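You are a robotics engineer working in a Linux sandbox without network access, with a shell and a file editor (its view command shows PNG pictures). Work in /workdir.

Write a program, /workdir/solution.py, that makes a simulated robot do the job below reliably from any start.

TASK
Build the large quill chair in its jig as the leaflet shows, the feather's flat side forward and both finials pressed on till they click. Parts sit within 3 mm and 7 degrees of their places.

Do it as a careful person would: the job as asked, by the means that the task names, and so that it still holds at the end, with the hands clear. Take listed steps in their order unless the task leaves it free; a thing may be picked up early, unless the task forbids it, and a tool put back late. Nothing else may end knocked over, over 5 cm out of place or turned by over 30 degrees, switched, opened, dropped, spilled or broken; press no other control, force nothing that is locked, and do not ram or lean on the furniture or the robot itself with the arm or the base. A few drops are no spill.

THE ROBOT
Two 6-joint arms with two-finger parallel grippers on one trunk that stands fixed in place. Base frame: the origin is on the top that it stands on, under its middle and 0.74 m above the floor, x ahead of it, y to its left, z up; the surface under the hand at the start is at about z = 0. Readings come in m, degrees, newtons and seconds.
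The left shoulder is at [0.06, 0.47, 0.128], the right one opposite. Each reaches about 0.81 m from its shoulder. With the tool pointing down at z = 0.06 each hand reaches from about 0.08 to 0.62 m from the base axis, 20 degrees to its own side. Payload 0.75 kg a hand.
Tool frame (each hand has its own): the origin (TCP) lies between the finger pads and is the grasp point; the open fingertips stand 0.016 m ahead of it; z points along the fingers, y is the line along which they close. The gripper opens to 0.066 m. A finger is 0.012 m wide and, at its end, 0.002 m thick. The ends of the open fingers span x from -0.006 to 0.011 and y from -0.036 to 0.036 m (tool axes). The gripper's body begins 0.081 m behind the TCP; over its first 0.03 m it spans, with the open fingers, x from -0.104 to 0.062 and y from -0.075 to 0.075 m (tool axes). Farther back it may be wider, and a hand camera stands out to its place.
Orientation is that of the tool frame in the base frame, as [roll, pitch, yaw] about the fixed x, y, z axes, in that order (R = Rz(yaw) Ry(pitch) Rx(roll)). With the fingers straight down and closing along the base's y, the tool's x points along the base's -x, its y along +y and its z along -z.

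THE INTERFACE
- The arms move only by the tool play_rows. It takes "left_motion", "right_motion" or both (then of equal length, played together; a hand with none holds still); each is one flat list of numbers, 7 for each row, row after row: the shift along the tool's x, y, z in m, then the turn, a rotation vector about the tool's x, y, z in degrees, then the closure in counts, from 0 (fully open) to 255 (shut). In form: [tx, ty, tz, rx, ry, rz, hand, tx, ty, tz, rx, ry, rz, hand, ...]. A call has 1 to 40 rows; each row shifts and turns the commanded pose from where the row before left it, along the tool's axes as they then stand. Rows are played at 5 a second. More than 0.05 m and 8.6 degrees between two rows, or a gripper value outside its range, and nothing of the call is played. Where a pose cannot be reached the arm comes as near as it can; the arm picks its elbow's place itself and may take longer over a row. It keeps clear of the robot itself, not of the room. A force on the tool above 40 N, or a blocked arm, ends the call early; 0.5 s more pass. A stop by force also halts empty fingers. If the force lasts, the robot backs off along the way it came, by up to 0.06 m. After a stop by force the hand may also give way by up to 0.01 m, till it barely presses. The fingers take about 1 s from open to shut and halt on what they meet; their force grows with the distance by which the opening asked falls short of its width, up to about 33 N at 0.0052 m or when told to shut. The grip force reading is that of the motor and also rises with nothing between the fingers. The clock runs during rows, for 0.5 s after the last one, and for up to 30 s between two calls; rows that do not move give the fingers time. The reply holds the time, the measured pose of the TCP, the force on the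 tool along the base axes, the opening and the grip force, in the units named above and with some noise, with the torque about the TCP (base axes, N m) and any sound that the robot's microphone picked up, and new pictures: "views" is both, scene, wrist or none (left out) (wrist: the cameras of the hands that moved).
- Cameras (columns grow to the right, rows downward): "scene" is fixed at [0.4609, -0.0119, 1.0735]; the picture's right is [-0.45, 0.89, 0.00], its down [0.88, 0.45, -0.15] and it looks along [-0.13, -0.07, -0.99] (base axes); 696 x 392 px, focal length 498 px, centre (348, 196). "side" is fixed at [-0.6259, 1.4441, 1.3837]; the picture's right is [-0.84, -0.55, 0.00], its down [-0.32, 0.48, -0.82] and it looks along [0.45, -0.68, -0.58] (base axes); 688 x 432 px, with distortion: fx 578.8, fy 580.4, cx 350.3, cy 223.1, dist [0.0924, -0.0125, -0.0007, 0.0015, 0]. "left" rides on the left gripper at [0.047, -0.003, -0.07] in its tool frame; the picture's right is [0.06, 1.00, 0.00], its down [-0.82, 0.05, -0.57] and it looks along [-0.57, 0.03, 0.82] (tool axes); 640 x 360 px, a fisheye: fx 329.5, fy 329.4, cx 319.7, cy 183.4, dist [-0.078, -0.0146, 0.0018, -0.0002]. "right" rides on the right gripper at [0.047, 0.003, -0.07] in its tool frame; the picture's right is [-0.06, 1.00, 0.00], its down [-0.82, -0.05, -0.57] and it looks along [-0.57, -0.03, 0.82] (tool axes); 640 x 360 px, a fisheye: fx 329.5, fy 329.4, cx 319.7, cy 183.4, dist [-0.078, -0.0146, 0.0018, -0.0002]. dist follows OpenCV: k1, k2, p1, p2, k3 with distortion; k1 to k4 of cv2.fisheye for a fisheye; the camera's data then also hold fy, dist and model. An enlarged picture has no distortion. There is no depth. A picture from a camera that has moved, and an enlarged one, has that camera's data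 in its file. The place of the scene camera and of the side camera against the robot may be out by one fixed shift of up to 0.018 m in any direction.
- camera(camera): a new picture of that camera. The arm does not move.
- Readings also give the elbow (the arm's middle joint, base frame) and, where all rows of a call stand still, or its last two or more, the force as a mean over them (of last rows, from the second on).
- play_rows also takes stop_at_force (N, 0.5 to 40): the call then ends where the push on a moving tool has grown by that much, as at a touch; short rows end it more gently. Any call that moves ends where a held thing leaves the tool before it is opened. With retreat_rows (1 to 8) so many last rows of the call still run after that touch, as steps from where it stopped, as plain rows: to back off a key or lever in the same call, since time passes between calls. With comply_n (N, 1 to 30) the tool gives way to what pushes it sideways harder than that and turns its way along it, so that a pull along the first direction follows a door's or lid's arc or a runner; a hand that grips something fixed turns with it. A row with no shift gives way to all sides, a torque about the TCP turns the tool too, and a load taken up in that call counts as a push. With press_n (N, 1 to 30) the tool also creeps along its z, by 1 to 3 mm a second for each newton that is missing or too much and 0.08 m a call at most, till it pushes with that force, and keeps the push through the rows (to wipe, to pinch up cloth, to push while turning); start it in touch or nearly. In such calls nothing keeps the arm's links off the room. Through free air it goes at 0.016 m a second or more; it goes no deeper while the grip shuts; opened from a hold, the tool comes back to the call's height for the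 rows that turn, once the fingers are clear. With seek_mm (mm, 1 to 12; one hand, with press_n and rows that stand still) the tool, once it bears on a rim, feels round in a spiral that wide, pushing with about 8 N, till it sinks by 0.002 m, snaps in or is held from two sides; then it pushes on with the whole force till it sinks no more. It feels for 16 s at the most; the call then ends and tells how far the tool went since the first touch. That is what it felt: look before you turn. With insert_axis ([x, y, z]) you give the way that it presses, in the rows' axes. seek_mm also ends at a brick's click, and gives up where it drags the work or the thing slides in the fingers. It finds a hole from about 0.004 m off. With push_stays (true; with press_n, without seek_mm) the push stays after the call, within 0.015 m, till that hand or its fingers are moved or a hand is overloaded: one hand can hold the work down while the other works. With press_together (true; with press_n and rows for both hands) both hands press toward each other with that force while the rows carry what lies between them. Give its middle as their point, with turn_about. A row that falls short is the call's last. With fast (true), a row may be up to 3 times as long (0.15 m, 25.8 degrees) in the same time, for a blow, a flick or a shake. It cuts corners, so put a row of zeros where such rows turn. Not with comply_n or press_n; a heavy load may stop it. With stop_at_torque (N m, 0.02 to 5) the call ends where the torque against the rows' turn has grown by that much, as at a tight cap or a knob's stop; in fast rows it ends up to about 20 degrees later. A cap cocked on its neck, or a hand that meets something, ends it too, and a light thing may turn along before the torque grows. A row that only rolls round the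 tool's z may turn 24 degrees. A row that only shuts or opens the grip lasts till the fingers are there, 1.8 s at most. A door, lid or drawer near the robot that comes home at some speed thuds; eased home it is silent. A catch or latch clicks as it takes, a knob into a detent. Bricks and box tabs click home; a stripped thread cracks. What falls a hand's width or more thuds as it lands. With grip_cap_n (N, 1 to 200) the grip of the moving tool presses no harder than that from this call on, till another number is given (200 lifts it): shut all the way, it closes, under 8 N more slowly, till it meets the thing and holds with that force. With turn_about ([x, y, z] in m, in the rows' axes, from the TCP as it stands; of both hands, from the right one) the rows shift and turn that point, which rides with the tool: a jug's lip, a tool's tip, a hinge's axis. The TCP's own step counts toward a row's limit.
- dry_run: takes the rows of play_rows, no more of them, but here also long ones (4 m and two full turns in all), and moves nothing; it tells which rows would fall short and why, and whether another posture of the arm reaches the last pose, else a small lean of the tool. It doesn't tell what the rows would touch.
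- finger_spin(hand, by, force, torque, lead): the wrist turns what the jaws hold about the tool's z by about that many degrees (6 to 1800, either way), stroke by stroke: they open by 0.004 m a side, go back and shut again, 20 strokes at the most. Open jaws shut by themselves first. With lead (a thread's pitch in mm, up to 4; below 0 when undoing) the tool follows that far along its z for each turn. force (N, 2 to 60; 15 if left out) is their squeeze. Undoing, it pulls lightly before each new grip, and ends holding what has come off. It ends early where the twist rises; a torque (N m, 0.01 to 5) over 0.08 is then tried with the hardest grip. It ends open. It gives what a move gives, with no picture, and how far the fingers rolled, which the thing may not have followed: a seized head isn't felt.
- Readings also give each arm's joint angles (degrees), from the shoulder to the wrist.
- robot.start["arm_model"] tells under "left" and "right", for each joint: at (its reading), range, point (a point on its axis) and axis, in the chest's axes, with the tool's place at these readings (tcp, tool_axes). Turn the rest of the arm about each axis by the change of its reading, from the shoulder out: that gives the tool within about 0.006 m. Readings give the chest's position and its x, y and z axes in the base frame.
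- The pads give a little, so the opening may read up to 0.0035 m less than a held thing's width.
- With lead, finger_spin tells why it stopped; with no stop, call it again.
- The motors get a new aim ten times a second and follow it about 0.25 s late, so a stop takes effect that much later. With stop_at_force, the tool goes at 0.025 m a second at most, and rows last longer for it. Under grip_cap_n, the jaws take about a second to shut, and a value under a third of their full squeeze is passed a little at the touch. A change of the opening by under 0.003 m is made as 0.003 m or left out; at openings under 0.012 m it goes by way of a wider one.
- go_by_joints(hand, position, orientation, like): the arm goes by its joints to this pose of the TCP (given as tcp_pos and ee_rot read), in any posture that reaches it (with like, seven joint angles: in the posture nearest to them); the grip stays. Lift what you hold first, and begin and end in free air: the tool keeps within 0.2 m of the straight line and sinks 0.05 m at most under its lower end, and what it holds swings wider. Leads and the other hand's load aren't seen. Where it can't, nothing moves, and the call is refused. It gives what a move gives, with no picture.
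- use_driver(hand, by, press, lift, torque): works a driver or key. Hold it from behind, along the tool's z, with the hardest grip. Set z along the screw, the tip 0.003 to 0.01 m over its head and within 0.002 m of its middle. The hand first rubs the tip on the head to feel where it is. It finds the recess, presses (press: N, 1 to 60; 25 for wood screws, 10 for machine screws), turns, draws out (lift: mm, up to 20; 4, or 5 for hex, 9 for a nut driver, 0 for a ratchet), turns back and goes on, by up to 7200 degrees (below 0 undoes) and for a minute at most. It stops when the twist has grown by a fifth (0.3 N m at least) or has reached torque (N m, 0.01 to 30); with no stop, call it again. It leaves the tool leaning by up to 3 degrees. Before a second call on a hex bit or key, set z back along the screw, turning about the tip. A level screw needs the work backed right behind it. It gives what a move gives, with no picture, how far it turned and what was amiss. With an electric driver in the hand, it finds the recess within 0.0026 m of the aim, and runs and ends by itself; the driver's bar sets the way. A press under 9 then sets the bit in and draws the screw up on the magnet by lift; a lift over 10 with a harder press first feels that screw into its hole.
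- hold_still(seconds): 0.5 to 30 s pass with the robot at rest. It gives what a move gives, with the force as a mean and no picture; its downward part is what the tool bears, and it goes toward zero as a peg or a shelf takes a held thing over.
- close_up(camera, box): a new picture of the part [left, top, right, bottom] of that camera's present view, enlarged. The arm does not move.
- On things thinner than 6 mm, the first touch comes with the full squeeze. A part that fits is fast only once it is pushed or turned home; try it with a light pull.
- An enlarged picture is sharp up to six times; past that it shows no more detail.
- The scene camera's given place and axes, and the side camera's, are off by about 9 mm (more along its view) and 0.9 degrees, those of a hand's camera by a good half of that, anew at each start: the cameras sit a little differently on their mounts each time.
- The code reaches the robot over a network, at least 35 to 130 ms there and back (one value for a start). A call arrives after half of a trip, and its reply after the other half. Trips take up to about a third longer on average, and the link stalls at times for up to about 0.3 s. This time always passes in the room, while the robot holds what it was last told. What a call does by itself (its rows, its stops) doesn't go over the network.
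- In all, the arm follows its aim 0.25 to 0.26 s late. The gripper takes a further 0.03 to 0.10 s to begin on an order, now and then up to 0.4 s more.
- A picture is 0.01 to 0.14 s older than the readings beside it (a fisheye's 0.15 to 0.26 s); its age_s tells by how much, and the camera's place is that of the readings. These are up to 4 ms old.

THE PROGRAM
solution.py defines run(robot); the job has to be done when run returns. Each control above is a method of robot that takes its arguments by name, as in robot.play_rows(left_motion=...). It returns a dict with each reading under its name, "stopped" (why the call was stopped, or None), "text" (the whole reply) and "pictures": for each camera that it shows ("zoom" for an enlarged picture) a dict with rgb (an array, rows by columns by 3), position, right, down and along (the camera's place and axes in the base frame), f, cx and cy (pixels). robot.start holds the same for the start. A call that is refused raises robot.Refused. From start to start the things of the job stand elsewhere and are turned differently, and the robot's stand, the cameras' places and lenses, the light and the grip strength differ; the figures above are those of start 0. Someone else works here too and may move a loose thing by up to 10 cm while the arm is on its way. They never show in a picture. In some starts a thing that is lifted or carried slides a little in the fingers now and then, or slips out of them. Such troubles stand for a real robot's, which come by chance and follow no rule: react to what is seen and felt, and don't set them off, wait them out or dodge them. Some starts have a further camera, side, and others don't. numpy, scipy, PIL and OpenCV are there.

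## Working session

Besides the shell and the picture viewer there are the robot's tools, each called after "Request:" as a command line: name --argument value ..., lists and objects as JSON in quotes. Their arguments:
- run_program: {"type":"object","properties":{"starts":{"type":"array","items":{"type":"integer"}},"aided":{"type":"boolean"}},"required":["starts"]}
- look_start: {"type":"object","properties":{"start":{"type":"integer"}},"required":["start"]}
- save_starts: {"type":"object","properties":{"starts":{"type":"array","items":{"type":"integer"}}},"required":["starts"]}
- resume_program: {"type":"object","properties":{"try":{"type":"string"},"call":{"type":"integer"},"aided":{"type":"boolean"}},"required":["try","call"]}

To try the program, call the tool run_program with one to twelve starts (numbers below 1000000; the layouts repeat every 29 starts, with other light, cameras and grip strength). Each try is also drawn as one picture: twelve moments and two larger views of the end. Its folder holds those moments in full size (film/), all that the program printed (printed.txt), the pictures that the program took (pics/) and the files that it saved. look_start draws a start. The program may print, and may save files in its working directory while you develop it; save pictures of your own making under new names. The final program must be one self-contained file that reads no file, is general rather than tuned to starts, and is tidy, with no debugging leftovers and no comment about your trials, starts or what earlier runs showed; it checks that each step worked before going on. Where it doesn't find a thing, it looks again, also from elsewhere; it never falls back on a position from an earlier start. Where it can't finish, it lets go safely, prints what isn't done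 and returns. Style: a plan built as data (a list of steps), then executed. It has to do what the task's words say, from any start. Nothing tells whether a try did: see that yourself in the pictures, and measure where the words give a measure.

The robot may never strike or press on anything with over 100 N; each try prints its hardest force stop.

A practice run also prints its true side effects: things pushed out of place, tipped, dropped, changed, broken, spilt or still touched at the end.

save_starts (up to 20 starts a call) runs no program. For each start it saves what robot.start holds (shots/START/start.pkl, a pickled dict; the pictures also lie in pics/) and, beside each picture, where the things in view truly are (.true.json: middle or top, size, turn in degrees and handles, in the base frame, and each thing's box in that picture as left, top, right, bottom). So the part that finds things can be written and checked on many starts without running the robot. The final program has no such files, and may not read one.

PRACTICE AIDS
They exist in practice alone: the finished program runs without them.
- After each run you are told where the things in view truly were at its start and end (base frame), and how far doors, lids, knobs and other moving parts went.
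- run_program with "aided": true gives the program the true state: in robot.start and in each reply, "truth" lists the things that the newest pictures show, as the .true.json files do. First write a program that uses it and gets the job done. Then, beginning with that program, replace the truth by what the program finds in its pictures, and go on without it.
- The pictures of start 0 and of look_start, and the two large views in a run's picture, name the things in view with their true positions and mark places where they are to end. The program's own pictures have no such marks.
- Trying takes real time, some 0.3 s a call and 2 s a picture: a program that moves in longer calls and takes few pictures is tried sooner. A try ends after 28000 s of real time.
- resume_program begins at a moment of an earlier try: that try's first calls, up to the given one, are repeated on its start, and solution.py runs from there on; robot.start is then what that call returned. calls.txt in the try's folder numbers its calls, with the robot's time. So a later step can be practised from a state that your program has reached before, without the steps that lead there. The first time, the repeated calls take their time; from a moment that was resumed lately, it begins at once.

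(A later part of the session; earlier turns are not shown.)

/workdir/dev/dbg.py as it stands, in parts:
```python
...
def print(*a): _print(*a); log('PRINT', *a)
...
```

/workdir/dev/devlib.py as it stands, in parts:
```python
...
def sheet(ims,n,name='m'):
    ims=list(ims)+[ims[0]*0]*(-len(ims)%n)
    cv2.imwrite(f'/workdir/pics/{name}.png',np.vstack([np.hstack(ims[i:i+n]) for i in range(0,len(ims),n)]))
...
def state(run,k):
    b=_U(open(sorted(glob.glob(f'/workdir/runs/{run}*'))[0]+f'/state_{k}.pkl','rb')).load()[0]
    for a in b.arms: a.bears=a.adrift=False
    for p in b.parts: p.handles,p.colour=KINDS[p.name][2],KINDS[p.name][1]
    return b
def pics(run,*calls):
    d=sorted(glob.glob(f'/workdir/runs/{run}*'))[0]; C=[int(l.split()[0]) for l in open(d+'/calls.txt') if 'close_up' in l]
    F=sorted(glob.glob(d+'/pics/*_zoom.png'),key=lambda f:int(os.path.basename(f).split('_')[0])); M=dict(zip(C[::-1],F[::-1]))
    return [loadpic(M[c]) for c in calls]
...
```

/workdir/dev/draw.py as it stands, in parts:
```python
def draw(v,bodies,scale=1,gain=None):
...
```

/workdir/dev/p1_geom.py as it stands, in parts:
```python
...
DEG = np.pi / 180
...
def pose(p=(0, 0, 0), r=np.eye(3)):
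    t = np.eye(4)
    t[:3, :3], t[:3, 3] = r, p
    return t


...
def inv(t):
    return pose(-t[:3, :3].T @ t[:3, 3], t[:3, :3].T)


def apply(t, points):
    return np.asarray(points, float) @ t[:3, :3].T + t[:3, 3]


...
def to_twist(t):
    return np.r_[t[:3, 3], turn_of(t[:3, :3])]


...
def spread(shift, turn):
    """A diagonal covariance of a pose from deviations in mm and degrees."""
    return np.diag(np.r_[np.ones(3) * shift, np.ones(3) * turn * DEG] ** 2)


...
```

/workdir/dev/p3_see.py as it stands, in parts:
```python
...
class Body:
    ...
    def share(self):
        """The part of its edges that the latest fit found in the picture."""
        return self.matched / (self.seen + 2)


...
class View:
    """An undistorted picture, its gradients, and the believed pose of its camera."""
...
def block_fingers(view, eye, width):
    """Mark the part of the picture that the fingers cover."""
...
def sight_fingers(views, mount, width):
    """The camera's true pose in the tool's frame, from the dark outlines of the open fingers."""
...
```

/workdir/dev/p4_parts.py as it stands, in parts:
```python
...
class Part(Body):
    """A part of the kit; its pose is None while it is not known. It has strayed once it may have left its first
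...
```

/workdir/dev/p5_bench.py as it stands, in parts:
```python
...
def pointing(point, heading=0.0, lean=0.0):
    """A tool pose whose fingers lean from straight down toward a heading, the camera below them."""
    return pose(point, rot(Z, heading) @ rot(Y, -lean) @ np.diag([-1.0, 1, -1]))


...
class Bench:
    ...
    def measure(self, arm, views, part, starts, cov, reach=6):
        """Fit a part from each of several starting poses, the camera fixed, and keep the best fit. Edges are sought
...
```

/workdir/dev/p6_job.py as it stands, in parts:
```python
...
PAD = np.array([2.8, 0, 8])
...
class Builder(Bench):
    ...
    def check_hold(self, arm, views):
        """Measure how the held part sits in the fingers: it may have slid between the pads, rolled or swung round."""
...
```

View /workdir/pics/m.png

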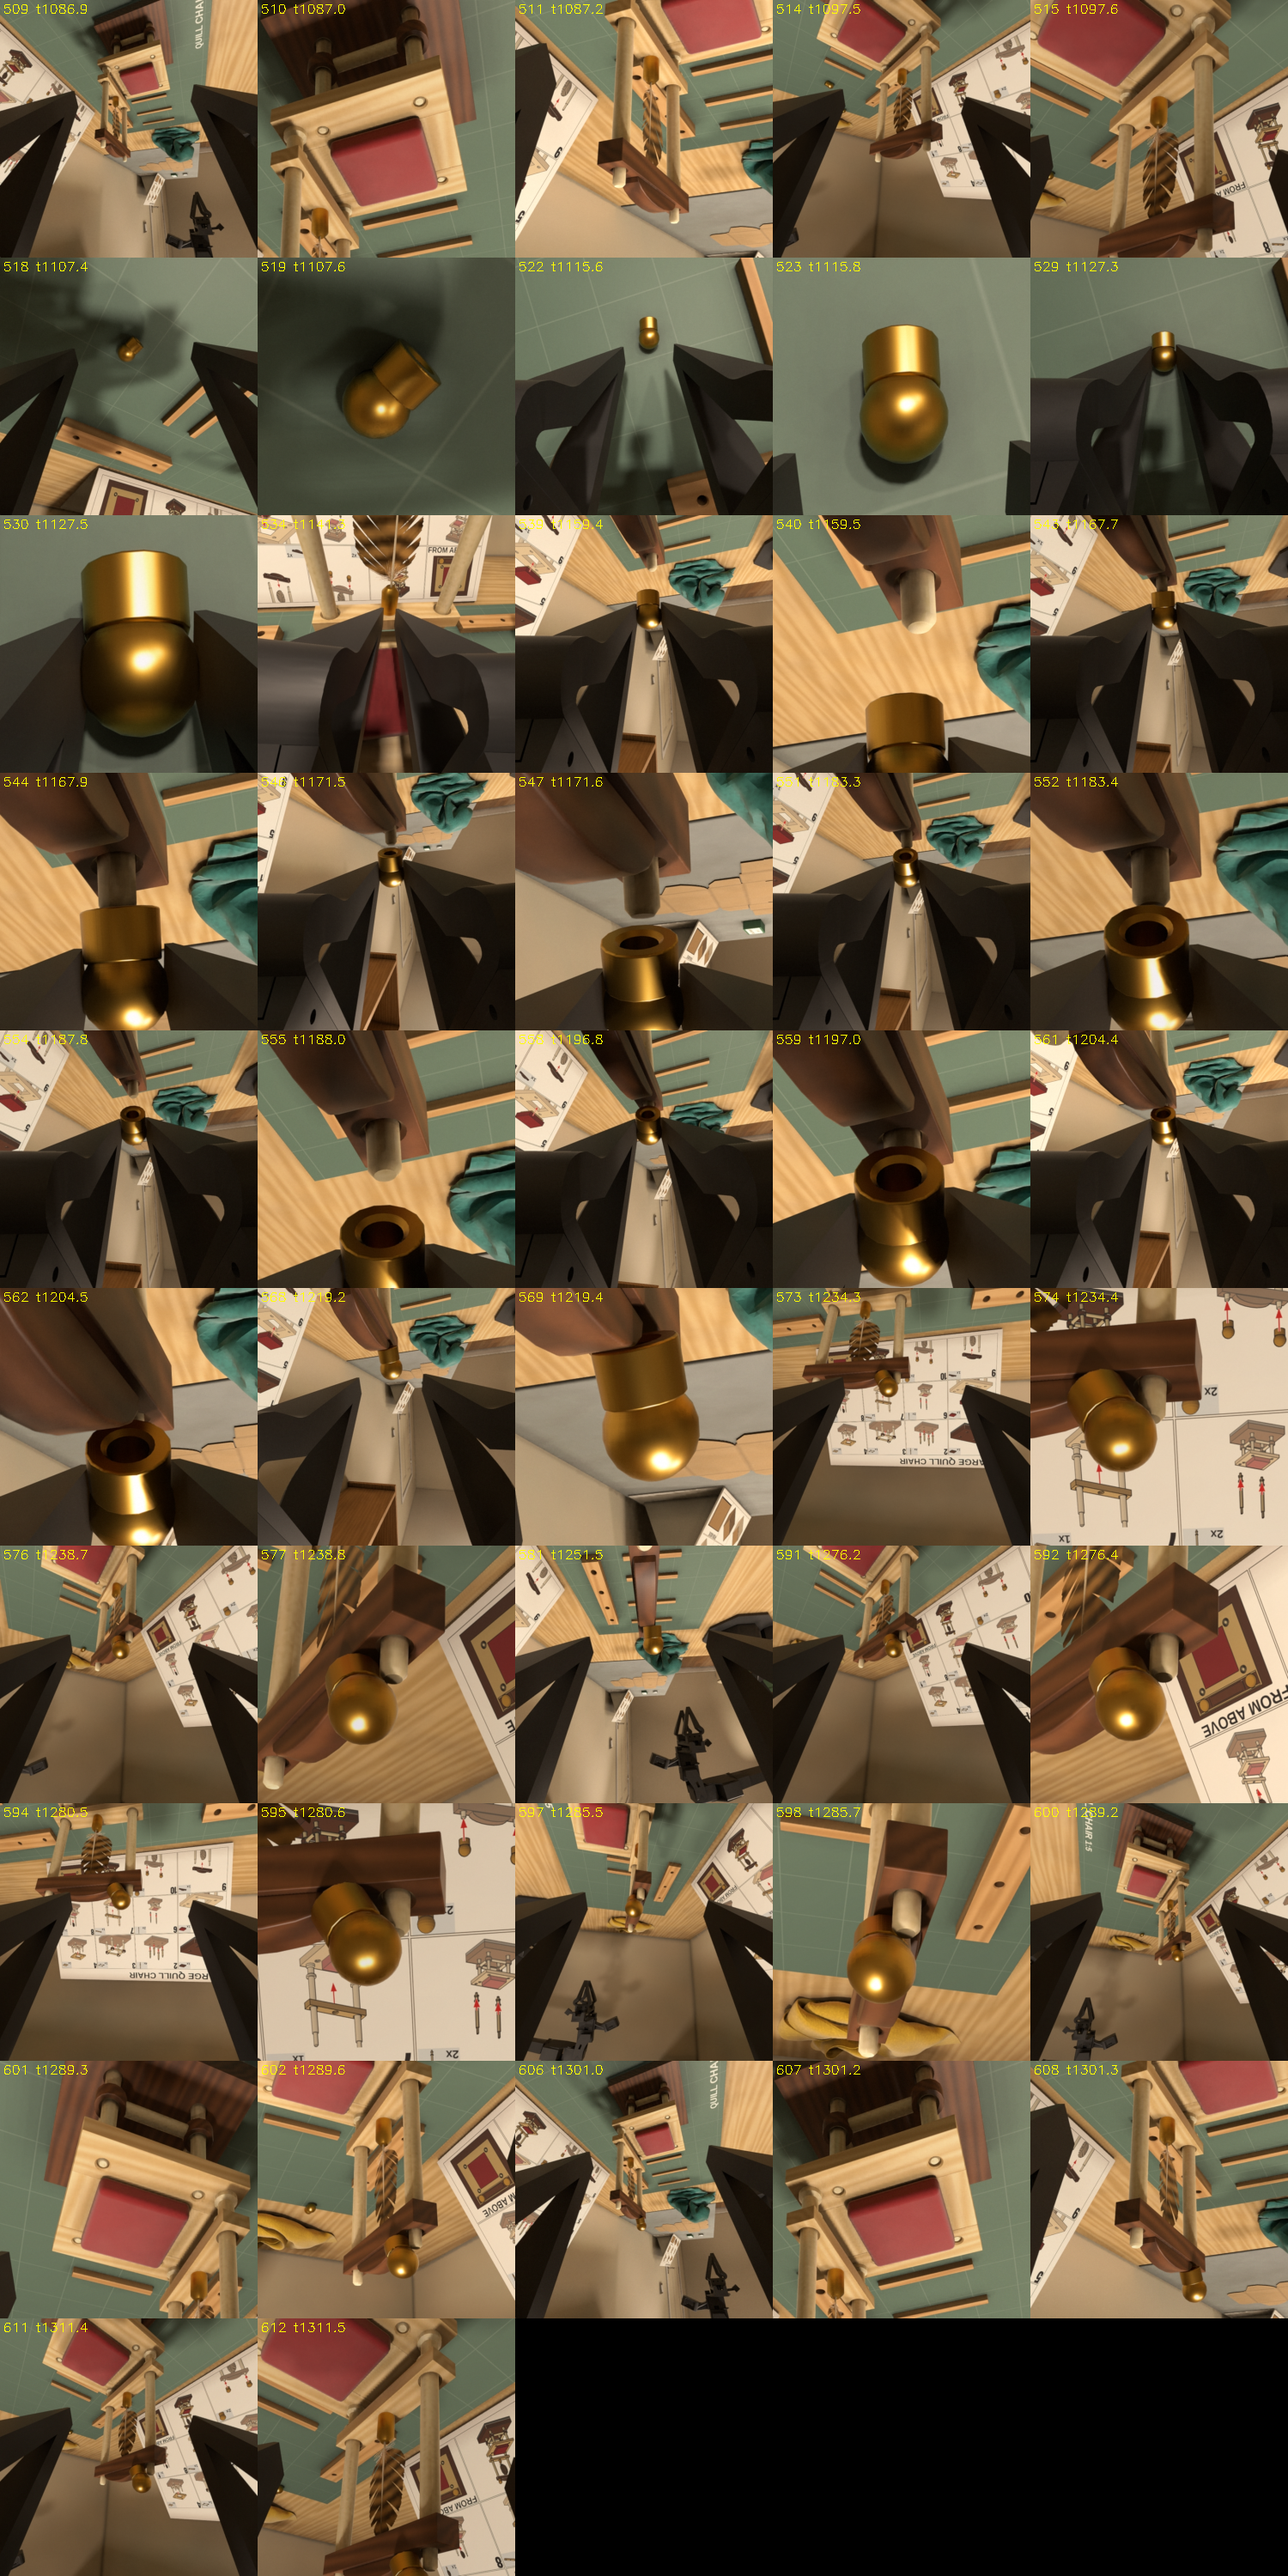

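```bash
cd /workdir/dev; cat p3_see.py; cat devlib.py; grep -n "finial" p4_parts.py
```

```text
# ---------------------------------------------------------------- seeing

class Body:
    """A thing with its believed pose: in the mat's frame, or in the camera's while it rides along."""

    def __init__(self, name, shape, place, cov=None, rides=False):
        self.name, self.shape, self.pose, self.cov, self.rides = name, shape, place, cov, rides
        self.seen = self.matched = 0

    def share(self):
        """The part of its edges that the latest fit found in the picture."""
        return self.matched / (self.seen + 2)


def sample(image, points):
    p = np.asarray(points, np.float32)
    rows = p.reshape(len(p), -1, 2)
    out = [cv2.remap(image, rows[i:i + 30000, :, 0], rows[i:i + 30000, :, 1], cv2.INTER_LINEAR,
                     borderMode=cv2.BORDER_REPLICATE) for i in range(0, len(rows), 30000)]
    return np.concatenate(out).reshape(p.shape[:-1] + image.shape[2:])


class View:
    """An undistorted picture, its gradients, and the believed pose of its camera."""

    def __init__(self, picture, place=np.eye(4), cov=spread(1, 1)):
        self.f, self.centre = picture["f"], np.array([picture["cx"], picture["cy"]]) - 0.5
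        self.rgb = np.asarray(picture["rgb"], np.float32)
        self.size = np.array(self.rgb.shape[1::-1])
        self.picture, self.given = picture, camera_of(picture)
        self.pose, self.cov, self.zoom = place, cov, max(1.0, self.f / 420) ** 0.55
        self.smooth = cv2.GaussianBlur(self.rgb, (0, 0), 1.0)
        r, g, b = cv2.split(self.smooth)
        mixed = cv2.merge([(r + g + b) / 3, 1.2 * (r - g), 0.5 * (g - b)])
        self.grey = np.ascontiguousarray(mixed[..., 0])
        self.gx, self.gy = (cv2.Sobel(mixed, cv2.CV_32F, i, 1 - i, scale=1 / 8) for i in (1, 0))
        self.noise = float(np.percentile(np.sqrt((self.gx ** 2 + self.gy ** 2).sum(2)), 35)) + 0.05
        self.blocked = np.zeros(self.rgb.shape[:2], np.uint8)
        self.maps = {}

    def project(self, points):
        return points[..., :2] / np.maximum(points[..., 2:], 1.0) * self.f + self.centre

    def inside(self, uv, border=4):
        return ((uv > border) & (uv < self.size - 1 - border)).all(-1)

    def covered(self, points):
        """The share of the points (camera's frame) that lie outside the picture or behind the fingers."""
        u, v = np.clip(self.project(points) + 1.5, 0, self.size + 1).astype(int).T
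        return float(np.pad(self.blocked, 1, constant_values=1)[v, u].mean())

    def silhouette(self, points):
        """A mask of the convex outline of points in the camera's frame."""
        mask, uv = np.zeros_like(self.blocked), np.clip(self.project(points[points[:, 2] > 10]), -2e4, 2e4)
        return cv2.fillConvexPoly(mask, cv2.convexHull(uv.astype(np.int32)), 1) if len(uv) > 2 else mask

    def relative(self, body):
        return body.pose if body.rides else inv(self.pose) @ body.pose

    def edges(self, body, others, spacing=6.0):
        """The body's visible edge points (own frame) with their directions and line widths."""
        to_cam = self.relative(body)
        p, t, ridge, start, ok = body.shape.outline(inv(to_cam)[:3, 3])
        c = apply(to_cam, p)
        uv = self.project(c)
        length = np.linalg.norm(self.project(apply(to_cam, p + t)) - uv, axis=1)
        run = np.floor(np.cumsum(np.minimum(length, spacing) / (spacing * (1 + ridge))))
        ok = ok & (c[:, 2] > 15) & self.inside(uv) & (np.diff(run, prepend=0) > 0)
        keep = np.flatnonzero(ok)
        keep = keep[self.blocked[uv[keep, 1].astype(int), uv[keep, 0].astype(int)] == 0]
        for other in others:
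            if len(keep):
                back = inv(self.relative(other))
                skin = -0.5 if body.name == "mat" and other is not body else Shape.SKIN
                keep = keep[~other.shape.hides(apply(back @ to_cam, start[keep]), back[:3, 3], skin)]
        return p[keep], t[keep], ridge[keep], keep

    def response(self, uv, normal, width, reach):
        """How much the picture looks like an edge (or a thin pale line) along each normal."""
        steps = np.arange(-reach - 1, reach + 2)
        along = np.c_[-normal[:, 1], normal[:, 0]]
        line = uv[:, None] + steps[:, None] * normal[:, None]
        out = np.zeros(line.shape[:2])
        k = width == 0
        if k.any():
            gx, gy = (sum(sample(g, line[k] + s * along[k, None]) for s in (-2, 0, 2)) / 3
                      for g in (self.gx, self.gy))
            nx, ny = normal[k, 0, None, None], normal[k, 1, None, None]
            out[k] = (np.linalg.norm(gx * nx + gy * ny, axis=2)
                      - 0.7 * np.linalg.norm(gy * nx - gx * ny, axis=2))
        k = ~k
        if k.any():
            side = (width[k, None] * normal[k])[:, None]
            a, mid, b = (sum(sample(self.grey, line[k] + o * side + s * along[k, None])
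                             for s in (-6, -3, 0, 3, 6)) / 5 for o in (-1, 0, 1))
            out[k] = 0.9 * (mid - (a + b) / 2 - 0.4 * np.abs(a - b))
        return np.maximum(out, 0)

    def match(self, body, marks, reach):
        """For each edge point: its normal, the nearest good edge in the picture, and its weight."""
        p, t, ridge = marks[:3]
        to_cam = self.relative(body)
        c = apply(to_cam, p)
        uv = self.project(c)
        along = unit(self.project(apply(to_cam, p + 0.2 * t)) - uv)
        normal = np.c_[along[:, 1], -along[:, 0]]
        width = np.where(ridge > 0, np.maximum(2.5, 1.3 * self.f / np.maximum(c[:, 2], 15)), 0)
        g = self.response(uv, normal, width, reach)
        mid = g[:, 1:-1]
        floor = 1.5 * self.noise + 0.006 * sample(self.grey, uv[:, None])
        strength = mid ** 2 / (mid ** 2 + (1.5 * floor) ** 2) * (mid > 0.7 * floor)
        steps = np.arange(-reach, reach + 1)
        score = strength * (mid / (mid.max(1, keepdims=True) + 1e-6)) ** 0.3
        score = score * ((mid >= g[:, :-2]) & (mid > g[:, 2:])) * np.exp(-(steps / (reach + 0.5)) ** 2)
        best, rows = score.argmax(1), np.arange(len(p))
        a, b, c = g[rows, best], g[rows, best + 1], g[rows, best + 2]
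        shift = steps[best] + np.clip(0.5 * (a - c) / np.minimum(a - 2 * b + c, -1e-6), -0.5, 0.5)
        return normal, uv + shift[:, None] * normal, strength[rows, best] * (score[rows, best] > 0)

    def slopes(self, body, p, normal, found):
        """Each point's distance from its edge, and how that changes with the camera and the body."""
        to_cam = self.relative(body)
        c = apply(to_cam, p)
        z = np.maximum(c[:, 2:], 15)
        g = np.c_[normal, -(normal * c[:, :2] / z).sum(1)] * self.f / z
        own = g @ to_cam[:3, :3]
        miss = ((found - self.project(c)) * normal).sum(1)
        return miss, -np.c_[g, np.cross(c, g)] * (not body.rides), np.c_[own, np.cross(p, own)]


def fit(views, bodies, used, free, reaches=(9, 6, 4, 2)):
    """Move the views' common camera and the free bodies, within their beliefs, till the used
    bodies' edges lie on those in the pictures."""
    items = [views[0]] + list(free)
    priors = [(item.pose.copy(), np.linalg.inv(item.cov)) for item in items]
    n = 6 * len(items)
    for reach in reaches:
        pairs = []
        for view in views if reach < 9 else views[:1]:
            view.pose = views[0].pose
            for body in used:
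                marks = view.edges(body, bodies)
                if len(marks[0]):
                    pairs.append((view, body, marks[0], *view.match(body, marks, int(reach * view.zoom))))
        for _ in range(4):
            h, g = np.zeros((n, n)), np.zeros(n)
            for k, (item, (start, info)) in enumerate(zip(items, priors)):
                span = slice(6 * k, 6 * k + 6)
                h[span, span] = info
                g[span] = -info @ to_twist(inv(start) @ item.pose)
            for body in used:
                body.seen = body.matched = 0
            for view, body, p, normal, found, strength in pairs:
                view.pose = views[0].pose
                miss, by_camera, by_body = view.slopes(body, p, normal, found)
                j = np.zeros((len(p), n))
                j[:, :6] = by_camera
                if body in free:
                    k = items.index(body)
                    j[:, 6 * k:6 * k + 6] = by_body
                off = miss / view.zoom
                w = strength / (1 + (off / (0.45 * reach)) ** 2) ** 2 / ((1.2 + 0.1 * reach) * view.zoom) ** 2
                h += j.T @ (j * w[:, None])
                g += j.T @ (w * miss)
                body.seen += len(p)
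                body.matched += float(np.sum(np.minimum(2 * strength, 1) / (1 + (off / 1.3) ** 4)))
            step = np.linalg.solve(h, g)
            for k, item in enumerate(items):
                item.pose = item.pose @ from_twist(step[6 * k:6 * k + 6])
    cov = np.linalg.inv(h)
    for k, item in enumerate(items):
        item.cov = cov[6 * k:6 * k + 6, 6 * k:6 * k + 6]
    for view in views:
        view.pose = views[0].pose


def edge_maps(view, blur):
    """Per edge direction, how much more of such an edge lies near each pixel than is usual around it."""
    if blur not in view.maps:
        floor = 2.5 * view.noise + 0.012 * view.grey
        disc = cv2.getStructuringElement(cv2.MORPH_ELLIPSE, (2 * blur + 1,) * 2)
        maps = []
        for a in np.arange(8) * np.pi / 8:
            c, s = np.float32(np.cos(a)), np.float32(np.sin(a))
            g = np.maximum(np.sqrt(((c * view.gx + s * view.gy) ** 2).sum(2))
                           - 1.2 * np.sqrt(((c * view.gy - s * view.gx) ** 2).sum(2)), 0)
            g = cv2.GaussianBlur(cv2.dilate(g / (g + 2 * floor), disc), (0, 0), 0.5 * blur + 0.3)
            maps.append(np.pad(g - 0.7 * cv2.blur(g, (10 * blur + 11,) * 2), 1))
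        view.maps[blur] = np.array(maps)
    return view.maps[blur]


def rate(view, p, t, places, blur, masked=True):
    """The mean edge evidence for the points p with directions t at each of many poses in the camera's frame."""
    maps, scores = edge_maps(view, blur), []
    for i in range(0, len(places), 2000):
        m = places[i:i + 2000].astype(np.float32)
        c = p.astype(np.float32) @ m[:, :3, :3].transpose(0, 2, 1) + m[:, None, :3, 3]
        d = t.astype(np.float32) @ m[:, :3, :3].transpose(0, 2, 1)
        z = np.maximum(c[..., 2], 1)
        x, y = c[..., 0] / z, c[..., 1] / z
        turn = np.arctan2(d[..., 0] - x * d[..., 2], y * d[..., 2] - d[..., 1])
        u, v = (np.clip(k * view.f + o + 1.5, 0, n + 1).astype(int) for k, o, n in zip((x, y), view.centre, view.size))
        value = maps[np.rint(turn * 8 / np.pi).astype(int) % 8, v, u]
        if masked:
            value = value * (np.pad(view.blocked, 1)[v, u] == 0)
        scores.append(value.mean(1))
    return np.concatenate(scores)


def grid(*axes):
    return np.stack(np.meshgrid(*axes, indexing="ij"), -1).reshape(-1, len(axes))


def from_twists(v):
    t = np.tile(np.eye(4), (len(v), 1, 1))
    t[:, :3, :3], t[:, :3, 3] = Rotation.from_rotvec(v[:, 3:]).as_matrix(), v[:, :3]
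    return t


def peaks(scores, where, apart, count):
    """The best few places that differ from each other by more than apart in some coordinate."""
    scores, best = scores.copy(), []
    while len(best) < count and scores.max() > -1:
        best.append(int(scores.argmax()))
        scores[(np.abs(where - where[best[-1]]) <= apart).all(1)] = -9
    return best


def swivel(view, bodies, used, angle):
    """Camera poses, turned by up to the angle, from which the used bodies fit the picture best."""
    p, t = [], []
    for body in used:
        a, b, ridge, _ = view.edges(body, bodies, 8)
        to_cam = view.relative(body)
        p.append(apply(to_cam, a[ridge == 0]))
        t.append(b[ridge == 0] @ to_cam[:3, :3].T)
    p, t = np.vstack(p), np.vstack(t)
    if len(p) < 20:
        return []
    thin = slice(None, None, len(p) // 300 + 1)
    step = max(angle / 11, 3 / view.f)
    side = np.arange(-angle, angle + 1e-6, step)
    turns = grid(side, side, side[::2])
    moves = from_twists(np.c_[0 * turns, turns])
    scores = rate(view, p[thin], t[thin], moves, int(np.clip(step * view.f * 0.7, 2, 8)))
    return [view.pose @ inv(moves[k]) for k in peaks(scores, turns, 3.1 * step, 3)]


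def finger_section(back):
    """The corners of one finger's cross-section, so far behind its tip, for a shut gripper."""
    return [(x, y, 16 - back) for x in (-1.4 - 0.363 * back, 8.8 + 0.195 * back)
            for y in (0.1 * back, 1.5 + 0.457 * back)]


def both_fingers(points, width):
    return [(np.array(points, float) + (0, width / 2, 0)) * (1, side, 1) for side in (1, -1)]


def block_fingers(view, eye, width):
    """Mark the part of the picture that the fingers cover."""
    view.blocked[:] = 0
    for piece in (finger_section(0) + finger_section(64), grid((-26, 28), (7, 34), (-42, -62))):
        for corners in both_fingers(piece, width):
            uv = np.clip(view.project(apply(inv(eye), corners)), -2e4, 2e4)
            cv2.fillConvexPoly(view.blocked, cv2.convexHull(uv.astype(np.int32)), 1)
    view.blocked = cv2.dilate(view.blocked, np.ones((2 * int(2 + view.f / 200) + 1,) * 2))


def sight_fingers(views, mount, width):
    """The camera's true pose in the tool's frame, from the dark outlines of the open fingers."""
    tip, root, shape = finger_section(0), finger_section(40), Shape(1.0)
    for a, b, c, d, e in both_fingers([root[0], tip[0], tip[2], tip[3], root[3]], width):
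        shape.line(a, b), shape.line(b, c), shape.line(d, e)
    steps = np.arange(-14, 14.1, 1.0)
    places = inv(mount) @ from_twists(grid(steps, steps, steps, [0], [0], [0]))
    p, t = shape.samples[::5, :3], shape.samples[::5, 3:6]
    a, b = (views[0].project(x @ places[:, :3, :3].transpose(0, 2, 1) + places[:, None, :3, 3]) for x in (p, p + t))
    normal = unit(b - a)[..., ::-1] * (4, -4) * np.sign(p[:, 1:2])
    light = np.mean([np.log(view.grey + 8) for view in views], 0)
    contrast = np.clip(sample(light, a + normal) - sample(light, a - normal), -0.8, 0.8).mean(1)
    fingers = Body("fingers", shape, places[np.abs(contrast).argmax()], spread(3, 0.6), rides=True)
    for view in views:
        fit([view], [], [fingers], [fingers], (6, 4, 2))
    return inv(fingers.pose), fingers.share()


import json,glob,pickle,os,sys,time
for _f in sorted(glob.glob('/workdir/dev/p[0-9]*.py')): exec(compile(open(_f).read(),_f,'exec'))
np.set_printoptions(precision=2,suppress=True,linewidth=200)
def loadpic(f):
    c=json.load(open(f[:-3]+'json')); c['rgb']=cv2.imread(f)[...,::-1].copy(); return c
exec(open('/workdir/dev/draw.py').read())
def sheet(ims,n,name='m'):
    ims=list(ims)+[ims[0]*0]*(-len(ims)%n)
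    cv2.imwrite(f'/workdir/pics/{name}.png',np.vstack([np.hstack(ims[i:i+n]) for i in range(0,len(ims),n)]))
class _U(pickle.Unpickler):
    def persistent_load(s, n): return globals()[n]
def state(run,k):
    b=_U(open(sorted(glob.glob(f'/workdir/runs/{run}*'))[0]+f'/state_{k}.pkl','rb')).load()[0]
    for a in b.arms: a.bears=a.adrift=False
    for p in b.parts: p.handles,p.colour=KINDS[p.name][2],KINDS[p.name][1]
    return b
def pics(run,*calls):
    d=sorted(glob.glob(f'/workdir/runs/{run}*'))[0]; C=[int(l.split()[0]) for l in open(d+'/calls.txt') if 'close_up' in l]
    F=sorted(glob.glob(d+'/pics/*_zoom.png'),key=lambda f:int(os.path.basename(f).split('_')[0])); M=dict(zip(C[::-1],F[::-1]))
    return [loadpic(M[c]) for c in calls]
def relook(b,arm,run,calls,width=None,doubted=(),touching=False):
    views=[View(p) for p in pics(run,*calls)]
    if width is not None: arm.width=width
    arm.q=arm.solve(views[0].given@inv(arm.mount))
    for v in views: block_fingers(v,arm.eye,arm.width)
    print('reg',b.register(arm,views,doubted,touching)); return views
def show(b,arm,views,size=480): return [cv2.resize(draw(v,b.in_sight(v,arm)),(size,size),interpolation=cv2.INTER_AREA) for v in views]
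87:    elif kind == "finial":
113:    "finial": (24, BRASS, [((0, 0, 12.6), 0, 15, range(30, 91, 10), 0), ((0, 0, 12.6), 0, 15, range(-90, -40, 10), 4)]
118:LYING = {"finial": (85, 6.5), "leg": (89, 6), "post": (91, 7), "feather": (90, 5)}
```

```bash
cd /workdir/dev; cat p4_parts.py; cat dbg.py; cat build.sh; cat ../runs/062_start784093/pics/547_zoom.json | head -50
```

```text
# ---------------------------------------------------------------- the kit
# The mat's frame: origin under its middle on the table, x away from the robot, y to the left.
# A part's frame: origin in its underside, z up and x to the chair's back as it is built in.

MAT = 10.0
LEG_HOLES = [(27, -32), (-27, -32), (27, 32), (-27, 32)]
POST_HOLES = [(42, 36), (42, -36)]
VANE = [(3, 33), (10, 36), (14.5, 39.5), (17, 46), (17.8, 55), (17.7, 61), (16.3, 70), (12.5, 76), (9, 79), (0, 82.5),
        (-4, 81), (-8.5, 74.5), (-10.3, 69), (-11.6, 56), (-11.7, 49), (-10.8, 43), (-9, 38.5), (-5, 35)]


def board_shape():
    s = Shape(2.0)
    s.box((-160, -400, -20), (160, 400, MAT), edges=False)
    corners = [(x * 159.7, y * 399.7, MAT + 0.25) for x, y in ((1, 1), (1, -1), (-1, -1), (-1, 1))]
    for a, b in zip(corners, np.roll(corners, 1, 0)):
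        s.line(a, b)
    for x in np.arange(-150, 151, 50) - 0.4:
        s.line((x, -395, MAT + 0.25), (x, 395, MAT + 0.25), ridge=1)
    for y in np.arange(-350, 351, 50) - 0.4:
        s.line((-155, y, MAT + 0.25), (155, y, MAT + 0.25), ridge=1)
    s.box((81, 136, MAT + 0.25), (109, 320, 28))
    s.box((91, -288, MAT + 0.25), (119, -136, 22))
    for front, back, sides in ((-66, 46, (259, 331)), (-60, 40, (143, 187)), (-48, 38, (-190, -150))):
        for y in sides:
            s.box((front, y - 3.95, MAT + 0.25), (back, y + 3.95, 18))
    return s


def room_shape():
    """The table, the walls, the shelf, the leaning leaflet and the cloths beside the mat."""
    s = Shape()
    s.box((-900, -1200, -99), (900, 1200, 0), edges=False)
    s.box((330, -1200, 0), (900, 1200, 900), edges=False)
    s.box((120, -1200, 560), (900, 1200, 900), edges=False)
    for z in range(0, 290, 20):
        s.box((182 + 0.48 * z, -220, z), (330, 305, z + 20), edges=False)
    s.box((-150, 470, 0), (40, 640, 65), edges=False)
    s.box((-60, -580, 0), (160, -490, 30), edges=False)
    return s


def part_shape(kind):
    s = Shape(0.5)
    if kind == "jig":
        s.box((-55, -60, 0.25), (55, 60, 26))
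        for x, y in LEG_HOLES:
            s.hole(x, y, 26, 5.92, 4.74)
    elif kind == "leg":
        s.drum(1, 32.5, 4.48, rims=(0,))
        s.drum(32.5, 35, 7), s.drum(35, 78, 4.48), s.drum(78, 86, 3, rims=(0,)), s.circle((0, 0, 87), 2)
    elif kind == "post":
        s.drum(1, 9, 3, rims=(0,)), s.drum(9, 12, 6.32), s.drum(14, 25.5, 4.48, rims=(0,))
        s.rod((0, 0, 11), (0, 0, 14), 4.8, edges=False)
        s.drum(25.5, 28, 7), s.drum(28, 113, 4.48), s.drum(113, 132, 3, rims=(0,)), s.circle((0, 0, 133), 2)
    elif kind == "stretcher":
        for x, y in LEG_HOLES:
            s.drum(0, 9, 8.87, at=(x, y)), s.hole(x, y, 9, 6.3, 4.84)
        for k in (1, -1):
            s.rod((27 * k, -24, 4.5), (27 * k, 24, 4.5), 4), s.rod((-19, 32 * k, 4.5), (19, 32 * k, 4.5), 4)
    elif kind == "seat":
        s.frame((-41, -48, 0), (51, 48, 10)), s.frame((-22, -22, 0), (22, 22, 10))
        for lo, hi in (((-41, -48), (-22, 48)), ((22, -48), (51, 48)), ((-41, -48), (51, -22)), ((-41, 22), (51, 48))):
            s.box((*lo, 0), (*hi, 10), edges=False)
        for x, y in LEG_HOLES + POST_HOLES:
            s.hole(x, y, 10, 4.2, 3.25)
    elif kind == "pad":
        s.box((-21.2, -21.2, 0), (21.2, 21.2, 7))
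        s.box((-26, -22.5, 9.5), (26, 22.5, 14.5), edges=False)
        s.box((-22.5, -26, 9.5), (22.5, 26, 14.5), edges=False)
        s.box((-22.5, -22.5, 6), (22.5, 22.5, 18), edges=False)
        corners = 22.5 * np.array([(1, 1), (1, -1), (-1, -1), (-1, 1)])
        for a, b in zip(corners, np.roll(corners, 1, 0)):
            s.rod((*a, 9.5), (*b, 9.5), 3.5), s.rod((*a, 14.5), (*b, 14.5), 3.5), s.rod((*a, 9.5), (*a, 14.5), 3.5)
    elif kind == "rail":
        s.box((-8, -46, 0), (8, 46, 9))
        s.hole(0, 0, 9, 4.4, 3.25), s.hole(0, 36, 9, 5.95, 4.8), s.hole(0, -36, 9, 5.95, 4.8)
    elif kind == "crest":
        s.box((-6.5, -46, 0), (6.5, 46, 12))
        s.box((-5, -26, 11), (5, 26, 15), edges=False), s.box((-5, -17, 11), (5, 17, 20), edges=False)
        s.hole(0, 36, 12, 4.1, 3.25), s.hole(0, -36, 12, 4.1, 3.25)
    elif kind == "feather":
        s.drum(1, 9, 3, rims=(0,)), s.drum(9, 23, 4.95, rims=(0,))
        s.box((-0.6, -11.7, 33), (0.6, 17.8, 82.5), edges=False)
        for x, a, b in ((x, a, b) for x in (0.4, -0.4) for a, b in zip(VANE, VANE[1:])):
            s.line((x, *a), (x, *b))
    elif kind == "finial":
        s.drum(0, 8, 6.44), s.circle((0, 0, 0), 4.1)
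        s.balls.append((np.array([0, 0, 12.8]), 7.43))
    return s


# Per kind: how often it looks the same in one turn about z; its colour against the mat's (log of red to
# green, of green to blue and of brightness; for glossy wood also under glare) with the leeway; and where
# it may be gripped (point, direction of the gripped stretch in degrees, width, leans of the tool in
# degrees, drawback and, for a grip end to end, the tool's roll).
IVORY, MAPLE = ((0.28, 0.13, 0.2), (0.12, 0.12, 0.8)), ((0.29, 0.19, 0.35), (0.1, 0.1, 0.6))
BRASS, RED = ((0.5, 0.95, -0.6), (0.17, 0.35, 0.9)), ((1.05, -0.1, -0.45), (0.35, 0.25, 0.8))
WALNUT = (0.51, 0.2, -0.6), (0.36, 0.0, -0.1), (0.1, 0.12, 0.6)
FLAT, STEEP = range(-40, 51, 10), range(20, 71, 5)
KINDS = {
    "jig": (2, WALNUT, []),
    "leg": (24, IVORY, [((0, 0, z), 0, 9, STEEP, 0) for z in (49, 56, 63)]),
    "post": (24, IVORY, [((0, 0, z), 0, 9, STEEP, 0) for z in (42, 49, 56)]),
    "stretcher": (2, IVORY, [((0, y, 4.5), 0, 8, FLAT, 0) for y in (32, -32)]
                  + [((x, 0, 4.5), 90, 8, FLAT, 0) for x in (27, -27)]),
    "seat": (1, MAPLE, [((x, 0, 6), a, w, FLAT, 0) for x, w in ((-31.5, 19), (36.5, 29)) for a in (90, -90)]
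             + [((0, y, 6), a, 26, FLAT, 0) for y in (35, -35) for a in (0, 180)]),
    "pad": (4, RED, [((0, 0, 13), 0, 52, FLAT, 0)]),
    "rail": (2, MAPLE, [((0, y, 5), 90, 16, FLAT, (y / 10) ** 2) for y in (0, 14, -14, 34, -34)]),
    "crest": (2, WALNUT, [((0, y, 7), 90, 13, FLAT, (y / 10) ** 2) for y in (0, 14, -14, 34, -34)]),
    "feather": (1, BRASS, [((0, 0, 20), a, 10, STEEP[2:], 0) for a in range(-30, 31, 10)]),
    "finial": (24, BRASS, [((0, 0, 12.6), 0, 15, range(30, 91, 10), 0), ((0, 0, 12.6), 0, 15, range(-90, -40, 10), 4)]
               + [((0, 0, 10.1), 0, 20.2, [90], 2, roll) for roll in (90, -90)]),
}
RODS = "leg", "post", "feather"
# How the round parts lie when loose: their tilt in degrees and the height of their origin.
LYING = {"finial": (85, 6.5), "leg": (89, 6), "post": (91, 7), "feather": (90, 5)}


class Part(Body):
    """A part of the kit; its pose is None while it is not known. It has strayed once it may have left its first
    place and is mounted while it rests on the chair. It keeps the poses from which it was taken (origin), in which
    it was gripped (anchor) and in which it was found to be home (fitted)."""

    def __init__(self, kind, place=None, cov=None):
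        super().__init__(kind, part_shape(kind), place, cov)
        self.turns, self.colour, self.handles = KINDS[kind]
        self.strayed = self.mounted = self.clicked = False
        self.origin = self.anchor = self.fitted = None
        self.tries = self.mishaps = 0
        points = np.vstack([self.shape.outline(500 * eye)[0] for eye in (X, Y, Z)]
                           + [grid(*np.linspace(lo, hi, 5).T) for lo, hi in self.shape.boxes])
        self.hull = points[np.unique(np.rint(points / 5), axis=0, return_index=True)[1]]
        lo, hi = points.min(0), points.max(0)
        self.middle = (lo + hi) / 2
        self.radius = np.linalg.norm(self.hull - self.middle, axis=1).max()
        inner = self.middle + grid(*[np.arange(-(n // 3), n // 3 + 1) * 1.5 for n in hi - lo])
        inner = inner[self.shape.gap(inner) < -3.1]
        if kind in ("stretcher", "feather"):
            inner = inner[np.abs(inner[:, :2]).min(1) < 16] if kind == "stretcher" else inner[inner[:, 2] < 23]
        self.cores = inner[np.random.default_rng(0).permutation(len(inner))[:24]]
        tilt, height = LYING.get(kind, (0, 0))
        self.rest = pose((0, 0, height) - rot(Y, tilt * DEG) @ self.middle * (1, 1, 0), rot(Y, tilt * DEG))

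    def centre(self):
        return apply(self.pose, self.middle)

    def twins(self, place):
        """The poses that cannot be told from this one."""
        return [place @ flat(0, 0, 0, 2 * np.pi * k / self.turns) for k in range(self.turns)]




# ======== development hook (not part of the final program)
import pickle, time, traceback, sys, os
np.set_printoptions(precision=1, suppress=True, linewidth=220)
LOG = open('log.txt', 'a', buffering=1)
class Proxy:
    def __init__(s, r, n=0): s.r, s.n, s.start, s.Refused, s.t, s.truth = r, n, r.start, r.Refused, 0, None
    def __getattr__(s, k):
        def f(**a):
            s.n += 1; o = getattr(s.r, k)(**a); s.t = o.get('t', s.t)
            snd = o.get('heard')
            if o.get('truth'): s.truth = o['truth']
            if 'reach' in o.get('text', ''): log('   !! TEXT', o['text'][:260])
            if snd or o.get('stopped'): log('   !!', o.get('stopped'), snd)
            return o
        return f
P = None; NPIC = [0]; KNOWN = set()
_print = print
def log(*a): _print(*[f'{x:.2f}' if isinstance(x, float) else x for x in a], file=LOG)
def tw(a, b): return to_twist(inv(a) @ b) * [1, 1, 1, 57.3, 57.3, 57.3]
def dump(b, arm, views, tag):
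    NPIC[0] += 1; ims = [cv2.resize(draw(v, b.in_sight(v, arm)), (480, 480), interpolation=cv2.INTER_AREA) for v in views]
    cv2.putText(ims[0], f'{NPIC[0]} {tag}', (3, 15), 0, .5, (0, 255, 255), 1); cv2.imwrite(f'v{NPIC[0]:03d}.jpg', np.hstack(ims)); return f'v{NPIC[0]}'
def hook(cls, name, after):
    f = getattr(cls, name)
    def g(*a, **k):
        t = time.process_time()
        try: r = f(*a, **k)
        except Trouble as e: log('   trouble in', name, e); raise
        after(r, time.process_time() - t, *a, **k); return r
    setattr(cls, name, g)
def _reg(r, t, b, arm, views, doubted=(), touching=False):
    u = [x for x in b.in_sight(views[0], arm) if x not in doubted and not x.rides]
    d = (views[0].pose @ inv(arm.eye))[:3, 3] - b.before[:3, 3]
    if len(arm.sights) > 6 or not r: log(f'  look#{P.n}', arm.hand[0], 'ok' if r else 'FAIL', 'T' * touching, f'{sum(x.matched for x in u):.0f}/{sum(x.seen for x in u)}', 'd', d, *[f'{x.name}:{x.share():.1f}' for x in u if x.seen > 25 and x.share() < .5], '' if r else dump(b, arm, views, 'fail'))
_r = Bench.register
def reg(b, arm, *a, **k): b.before = arm.tool(); return _r(b, arm, *a, **k)
Bench.register = reg; hook(Bench, 'register', _reg)
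def true(part):
    T = P.truth['things'] if isinstance(P.truth, dict) else P.truth or []
    return ' '.join(f"TRUE {np.array(t['centre']) * 1000} {t.get('yaw')} {t.get('tilt')}" for t in T if part.name == 'feather' and part.name in t['name'])
def _meas(r, t, b, arm, views, part, starts, cov, reach=6):
    who = sys._getframe(2).f_code.co_name
    if who == 'judge': return
    if who == 'refine': who = sys._getframe(3).f_code.co_name
    W = views[0].pose @ part.pose if part.rides else part.pose
    log('   meas', who, part.name, f'{r:.2f}/{part.seen}', 'd', tw(starts[0], part.pose), 'at', W[:3, 3], 'ax', W[:2, 2] * 57.3, f'yaw {yaw_of(W) / DEG:.1f}', dump(b, arm, views, who), true(part))
hook(Bench, 'measure', _meas)
def _fine(name):
    f0 = getattr(Arm, name)
    def g(arm, goal, *a, **k):
        p = (arm.eye @ arm.held.pose)[:3, 3] if arm.held else PAD; f = lambda: apply(arm.tool(), p) - apply(goal, p)
        b = f(); f0(arm, goal, *a, **k)
        log('    ' + name, a[1:2] or '', b, '->', f(), 'turn', turn_of(arm.tool()[:3, :3] @ goal[:3, :3].T) / DEG, f"Fz {arm.reply[arm.hand + '_wrist_force'][2]:.0f}")
    setattr(Arm, name, g)
_fine('creep'); _fine('press')
hook(Arm, 'grip', lambda r, t, arm, o, **k: log('    grip', o, 'width', arm.width))
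def _choose(r, t, b, step, part):
    g, home = r[0], b.seating(step, step.home) if r[1] is None else r[1]
    if r[1] is not None: g = g._replace(twin=0); log(' RELAY')
    a, c = part.pose @ g.hold, part.twins(home)[g.twin] @ g.hold
    hd = lambda T: f'head {np.arctan2(T[1, 1], T[0, 1]) / DEG - 90:.0f} lean {np.arcsin(-T[2, 0]) / DEG:.0f} q {(g.arm.solve(inv(g.arm.stand) @ T) / DEG).round()}'
    log(' choose', g.arm.hand, apply(g.hold, PAD), hd(a), '->', hd(c), 'short', g.short, 'cost', g.cost, 'opening', g.opening, f'{t:.0f}s')
hook(Builder, 'route', _choose)
hook(Builder, 'sits', lambda r, t, b, step, part, near=None: log('  sits', r, 'UNSEEN' if part.pose is None else tw(b.seating(step, step.home), part.pose), f'sd {part.cov[5, 5] ** .5 / DEG:.1f}'))
def _rev(r, t, b, plan):
    log('== 99 review', [s.name for s in r], 'call', P.n, 't', int(P.t), 'cpu', int(time.process_time()))
    for s in [s for s in plan if s.name in b.done]: p = b.done[s.name]; log('   ', s.name, tw(b.seating(s, s.home), p.pose), f'{p.matched:.0f}/{p.seen}', p.clicked)
    for a in b.arms: pass
hook(Builder, 'review', _rev)
for _n in ('put_back', 'set_down', 'release', 'open_up', 'regrip', 'push_home', 'right_back'): hook(Builder, _n, lambda r, t, *a, _n=_n: log('  did', _n))
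hook(Builder, 'poise', lambda r, t, b, g, part, spot, o: log(' poise', g.arm.hand, part.name, f'head {np.arctan2(r[1, 2], r[0, 2]) / DEG:.0f} cost {g.cost:.1f} apart {hands_apart((r, 14), (b.other(g.arm).tool(), 35)):.0f} {t:.0f}s', (g.arm.q / DEG).round()))
def print(*a): _print(*a); log('PRINT', *a)
def save(b, name):
    album, b.album, b.robot = b.album, [], None
    for a in b.arms: a.robot = None
    _K(open(f'state_{name}.pkl', 'wb')).dump((b, P.n, NPIC[0]))
    b.album, b.robot = album, P
    for a in b.arms: a.robot = P
class _K(pickle.Pickler):
    def persistent_id(s, o): return o.__name__ if isinstance(o, type) and o.__name__ in ('Builder', 'Arm', 'Part', 'Body', 'Shape', 'View', 'Step', 'Grasp') else None
class _U(pickle.Unpickler):
    def persistent_load(s, n): return globals()[n]
_perform = Builder.perform
def perform(b, step, part):
    k = PLAN.index(step)
    if part.tries == 1: part.tries = 0; save(b, k); part.tries = 1
    log(f'== {k} {step.name} call {P.n} t {P.t:.0f} cpu {time.process_time():.0f}')
    if k > LAST: raise SystemExit
    return _perform(b, step, part)
Builder.perform = perform
_run = run
def run(robot):
    global P
    P = Proxy(robot)
    try:
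        if RESUME:
            b, P.n, NPIC[0] = _U(open(RESUME, 'rb')).load(); b.robot = P
            for a in b.arms: a.robot = P; a.bears = a.adrift = False
            for p in b.parts: p.handles = KINDS[p.name][2]
            for p in b.parts: p.tries, p.colour = 0, KINDS[p.name][1]
            b.losses = 0
            for p in b.parts: p.fitted = getattr(p, 'fitted', None) if getattr(p, 'fitted', None) is not None else p.pose
            Builder.take_stock = lambda s: None; Builder.__init__ = lambda s, r: s.__dict__.update(b.__dict__)
        _run(P)
    except SystemExit: pass
    except Exception: log(traceback.format_exc()); print(traceback.format_exc()[-300:])
    log('end call', P.n, 't', P.t, 'cpu', time.process_time())
#!/bin/bash
# build.sh LAST [RUN STEP]
cd /workdir/dev; R=None; [ -n "$2" ] && R="'/workdir/runs/$2/state_$3.pkl'" && grep "^== $3 " ../runs/$2/log.txt
(cat p[1-9]*.py; echo; echo "LAST, RESUME = $1, $R"; cat draw.py dbg.py) > ../solution.py; python -m py_compile ../solution.py
{"position": [0.3778, 0.0523, 0.3475], "right": [-0.9944, -0.0326, 0.0998], "down": [-0.0259, 0.9974, 0.0672], "along": [-0.1018, 0.0643, -0.9928], "f": 418.0, "cx": 319.0, "cy": 328.6, "age_s": 0.202}
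```

```bash
cd /workdir/dev; cat draw.py; grep -n "def picture" -A22 p2_arm.py; ls ../runs | tail -30; cat > t23.py <<'E'
from devlib import *
import devlib
def rig(run, hand):
    b = state('058', 14); arm = b.arms[hand == 'right']
    d=sorted(glob.glob(f'/workdir/runs/{run}*'))[0]; C=[int(l.split()[0]) for l in open(d+'/calls.txt') if 'close_up' in l]
    ps = pics(run, *C[2*(hand=='right'):][:2])
    arm.eye, sh = sight_fingers([View(p) for p in ps], arm.mount, 65.9); print('eye', sh)
    b.in_sight = lambda v, a: [a.held]
    return b, arm
def views_of(run, arm, calls):
    vs = [View(p) for p in pics(run, *calls)]
    for v in vs: block_fingers(v, arm.eye, arm.width)
    return vs
if __name__ == '__main__':
    run = '062_start784093'; b, arm = rig(run, 'right'); part = Part('finial'); part.rides = True; arm.held = part; arm.width = 13.5
    ims = []
    vs = views_of(run, arm, (529, 530)); res = []
    for lean in range(30, 91, 10):
        hold = pointing((0, 0, 12.6), 0, lean * DEG) @ pose(-PAD)
        for deep in (8, 4.5):
            h = pointing((0, 0, 12.6), 0, lean * DEG) @ pose(-PAD - (0, 0, 8 - deep))
            sh = b.measure(arm, vs, part, [inv(h @ arm.eye)], spread(2, 3), 9); res.append((sh, lean, deep, part.pose))
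    sh, lean, deep, part.pose = max(res, key=lambda r: r[0]); print(sh, lean, deep); part.anchor = first = part.pose
    print('ball in tool', apply(arm.eye @ part.pose, (0, 0, 12.8)))
    for calls in ((529, 530), (539, 540), (543, 544), (546, 547), (551, 552), (554, 555), (558, 559), (561, 562)):
        vs = views_of(run, arm, calls)
        try: b.check_hold(arm, vs)
        except Trouble as e: print(e)
        pad = inv(arm.eye) @ pose(PAD)
        print(calls, f'{part.share():.2f}/{part.seen}', to_twist(inv(pad) @ part.pose @ inv(first) @ pad) * [1, 1, 1, 57.3, 57.3, 57.3])
        ims.append(cv2.resize(draw(vs[1], [part]), (400, 400)))
    sheet(ims, 4)
E
python t23.py
```

```text
def draw(v,bodies,scale=1,gain=None):
    im=v.rgb[...,::-1]; im=np.clip(255*(im/np.percentile(im,99))**.75,0,255).astype(np.uint8)
    im=np.ascontiguousarray(cv2.resize(im,None,fx=scale,fy=scale,interpolation=cv2.INTER_CUBIC))
    for b in bodies:
        m=v.edges(b,bodies,5)
        if not len(m[0]): continue
        n,fd,w=v.match(b,m,3); uv=v.project(apply(v.relative(b),m[0])); d=np.abs(((fd-uv)*n).sum(1))
        for p,ww,dd in zip(uv,w,d):
            cv2.circle(im,tuple(int(x) for x in ((p+.5)*scale-.5)*16),int(16*scale**.5),(0,255,0) if ww>.3 and dd<1.2*v.zoom else (255,0,255),-1,cv2.LINE_AA,4)
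    return np.ascontiguousarray(im[::-1,::-1])
285:    def picture(self, point=None, size=360):
286-        """An undistorted picture of a square of the hand camera's view, round a point in the camera's frame."""
287-        lens, middle = self.lens, np.array([320.0, 180.0])
288-        if point is not None:
289-            angle = np.arctan2(np.hypot(*point[:2]), point[2])
290-            angle *= 1 + np.polyval(np.r_[lens["dist"][::-1], 0], angle ** 2)
291-            middle = np.array([lens["cx"], lens["cy"]]) + lens["f"] * angle * unit(point[:2])
292-        corner = np.clip(middle - size / 2, 0, np.array(lens["rgb"].shape[1::-1]) - size).astype(int)
293-        box = [int(v) for v in (*corner, *(corner + size))]
294-        return self.call("close_up", camera=self.hand, box=box)["pictures"]["zoom"]
295-
296-
051_start406307
052_start406307
053_start406307
054_start406307
055_start502099
055_start534029
055_start565960
055_start597891
056_start7
057_start629821
057_start640008
057_start688041
057_start700048
058_start640037
058_start724051
058_start868155
058_start880163
059_start652017
059_start664025
059_start676043
059_start712043
060_start374377
061_start736058
061_start748069
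061_start760076
061_start772086
062_start676072
062_start784093
062_start796100
062_start808115Traceback (most recent call last):
  File "/workdir/dev/t23.py", line 15, in <module>
    run = '062_start784093'; b, arm = rig(run, 'right'); part = Part('finial'); part.rides = True; arm.held = part; arm.width = 13.5
                                      ~~~^^^^^^^^^^^^^^
  File "/workdir/dev/t23.py", line 4, in rig
    b = state('058', 14); arm = b.arms[hand == 'right']
  File "/workdir/dev/devlib.py", line 13, in state
    b=_U(open(sorted(glob.glob(f'/workdir/runs/{run}*'))[0]+f'/state_{k}.pkl','rb')).load()[0]
         ~~~~^^^^^^^^^^^^^^^^^^^^^^^^^^^^^^^^^^^^^^^^^^^^^^^^^^^^^^^^^^^^^^^^^^^^^^
FileNotFoundError: [Errno 2] No such file or directory: '/workdir/runs/058_start640037/state_14.pkl'
```

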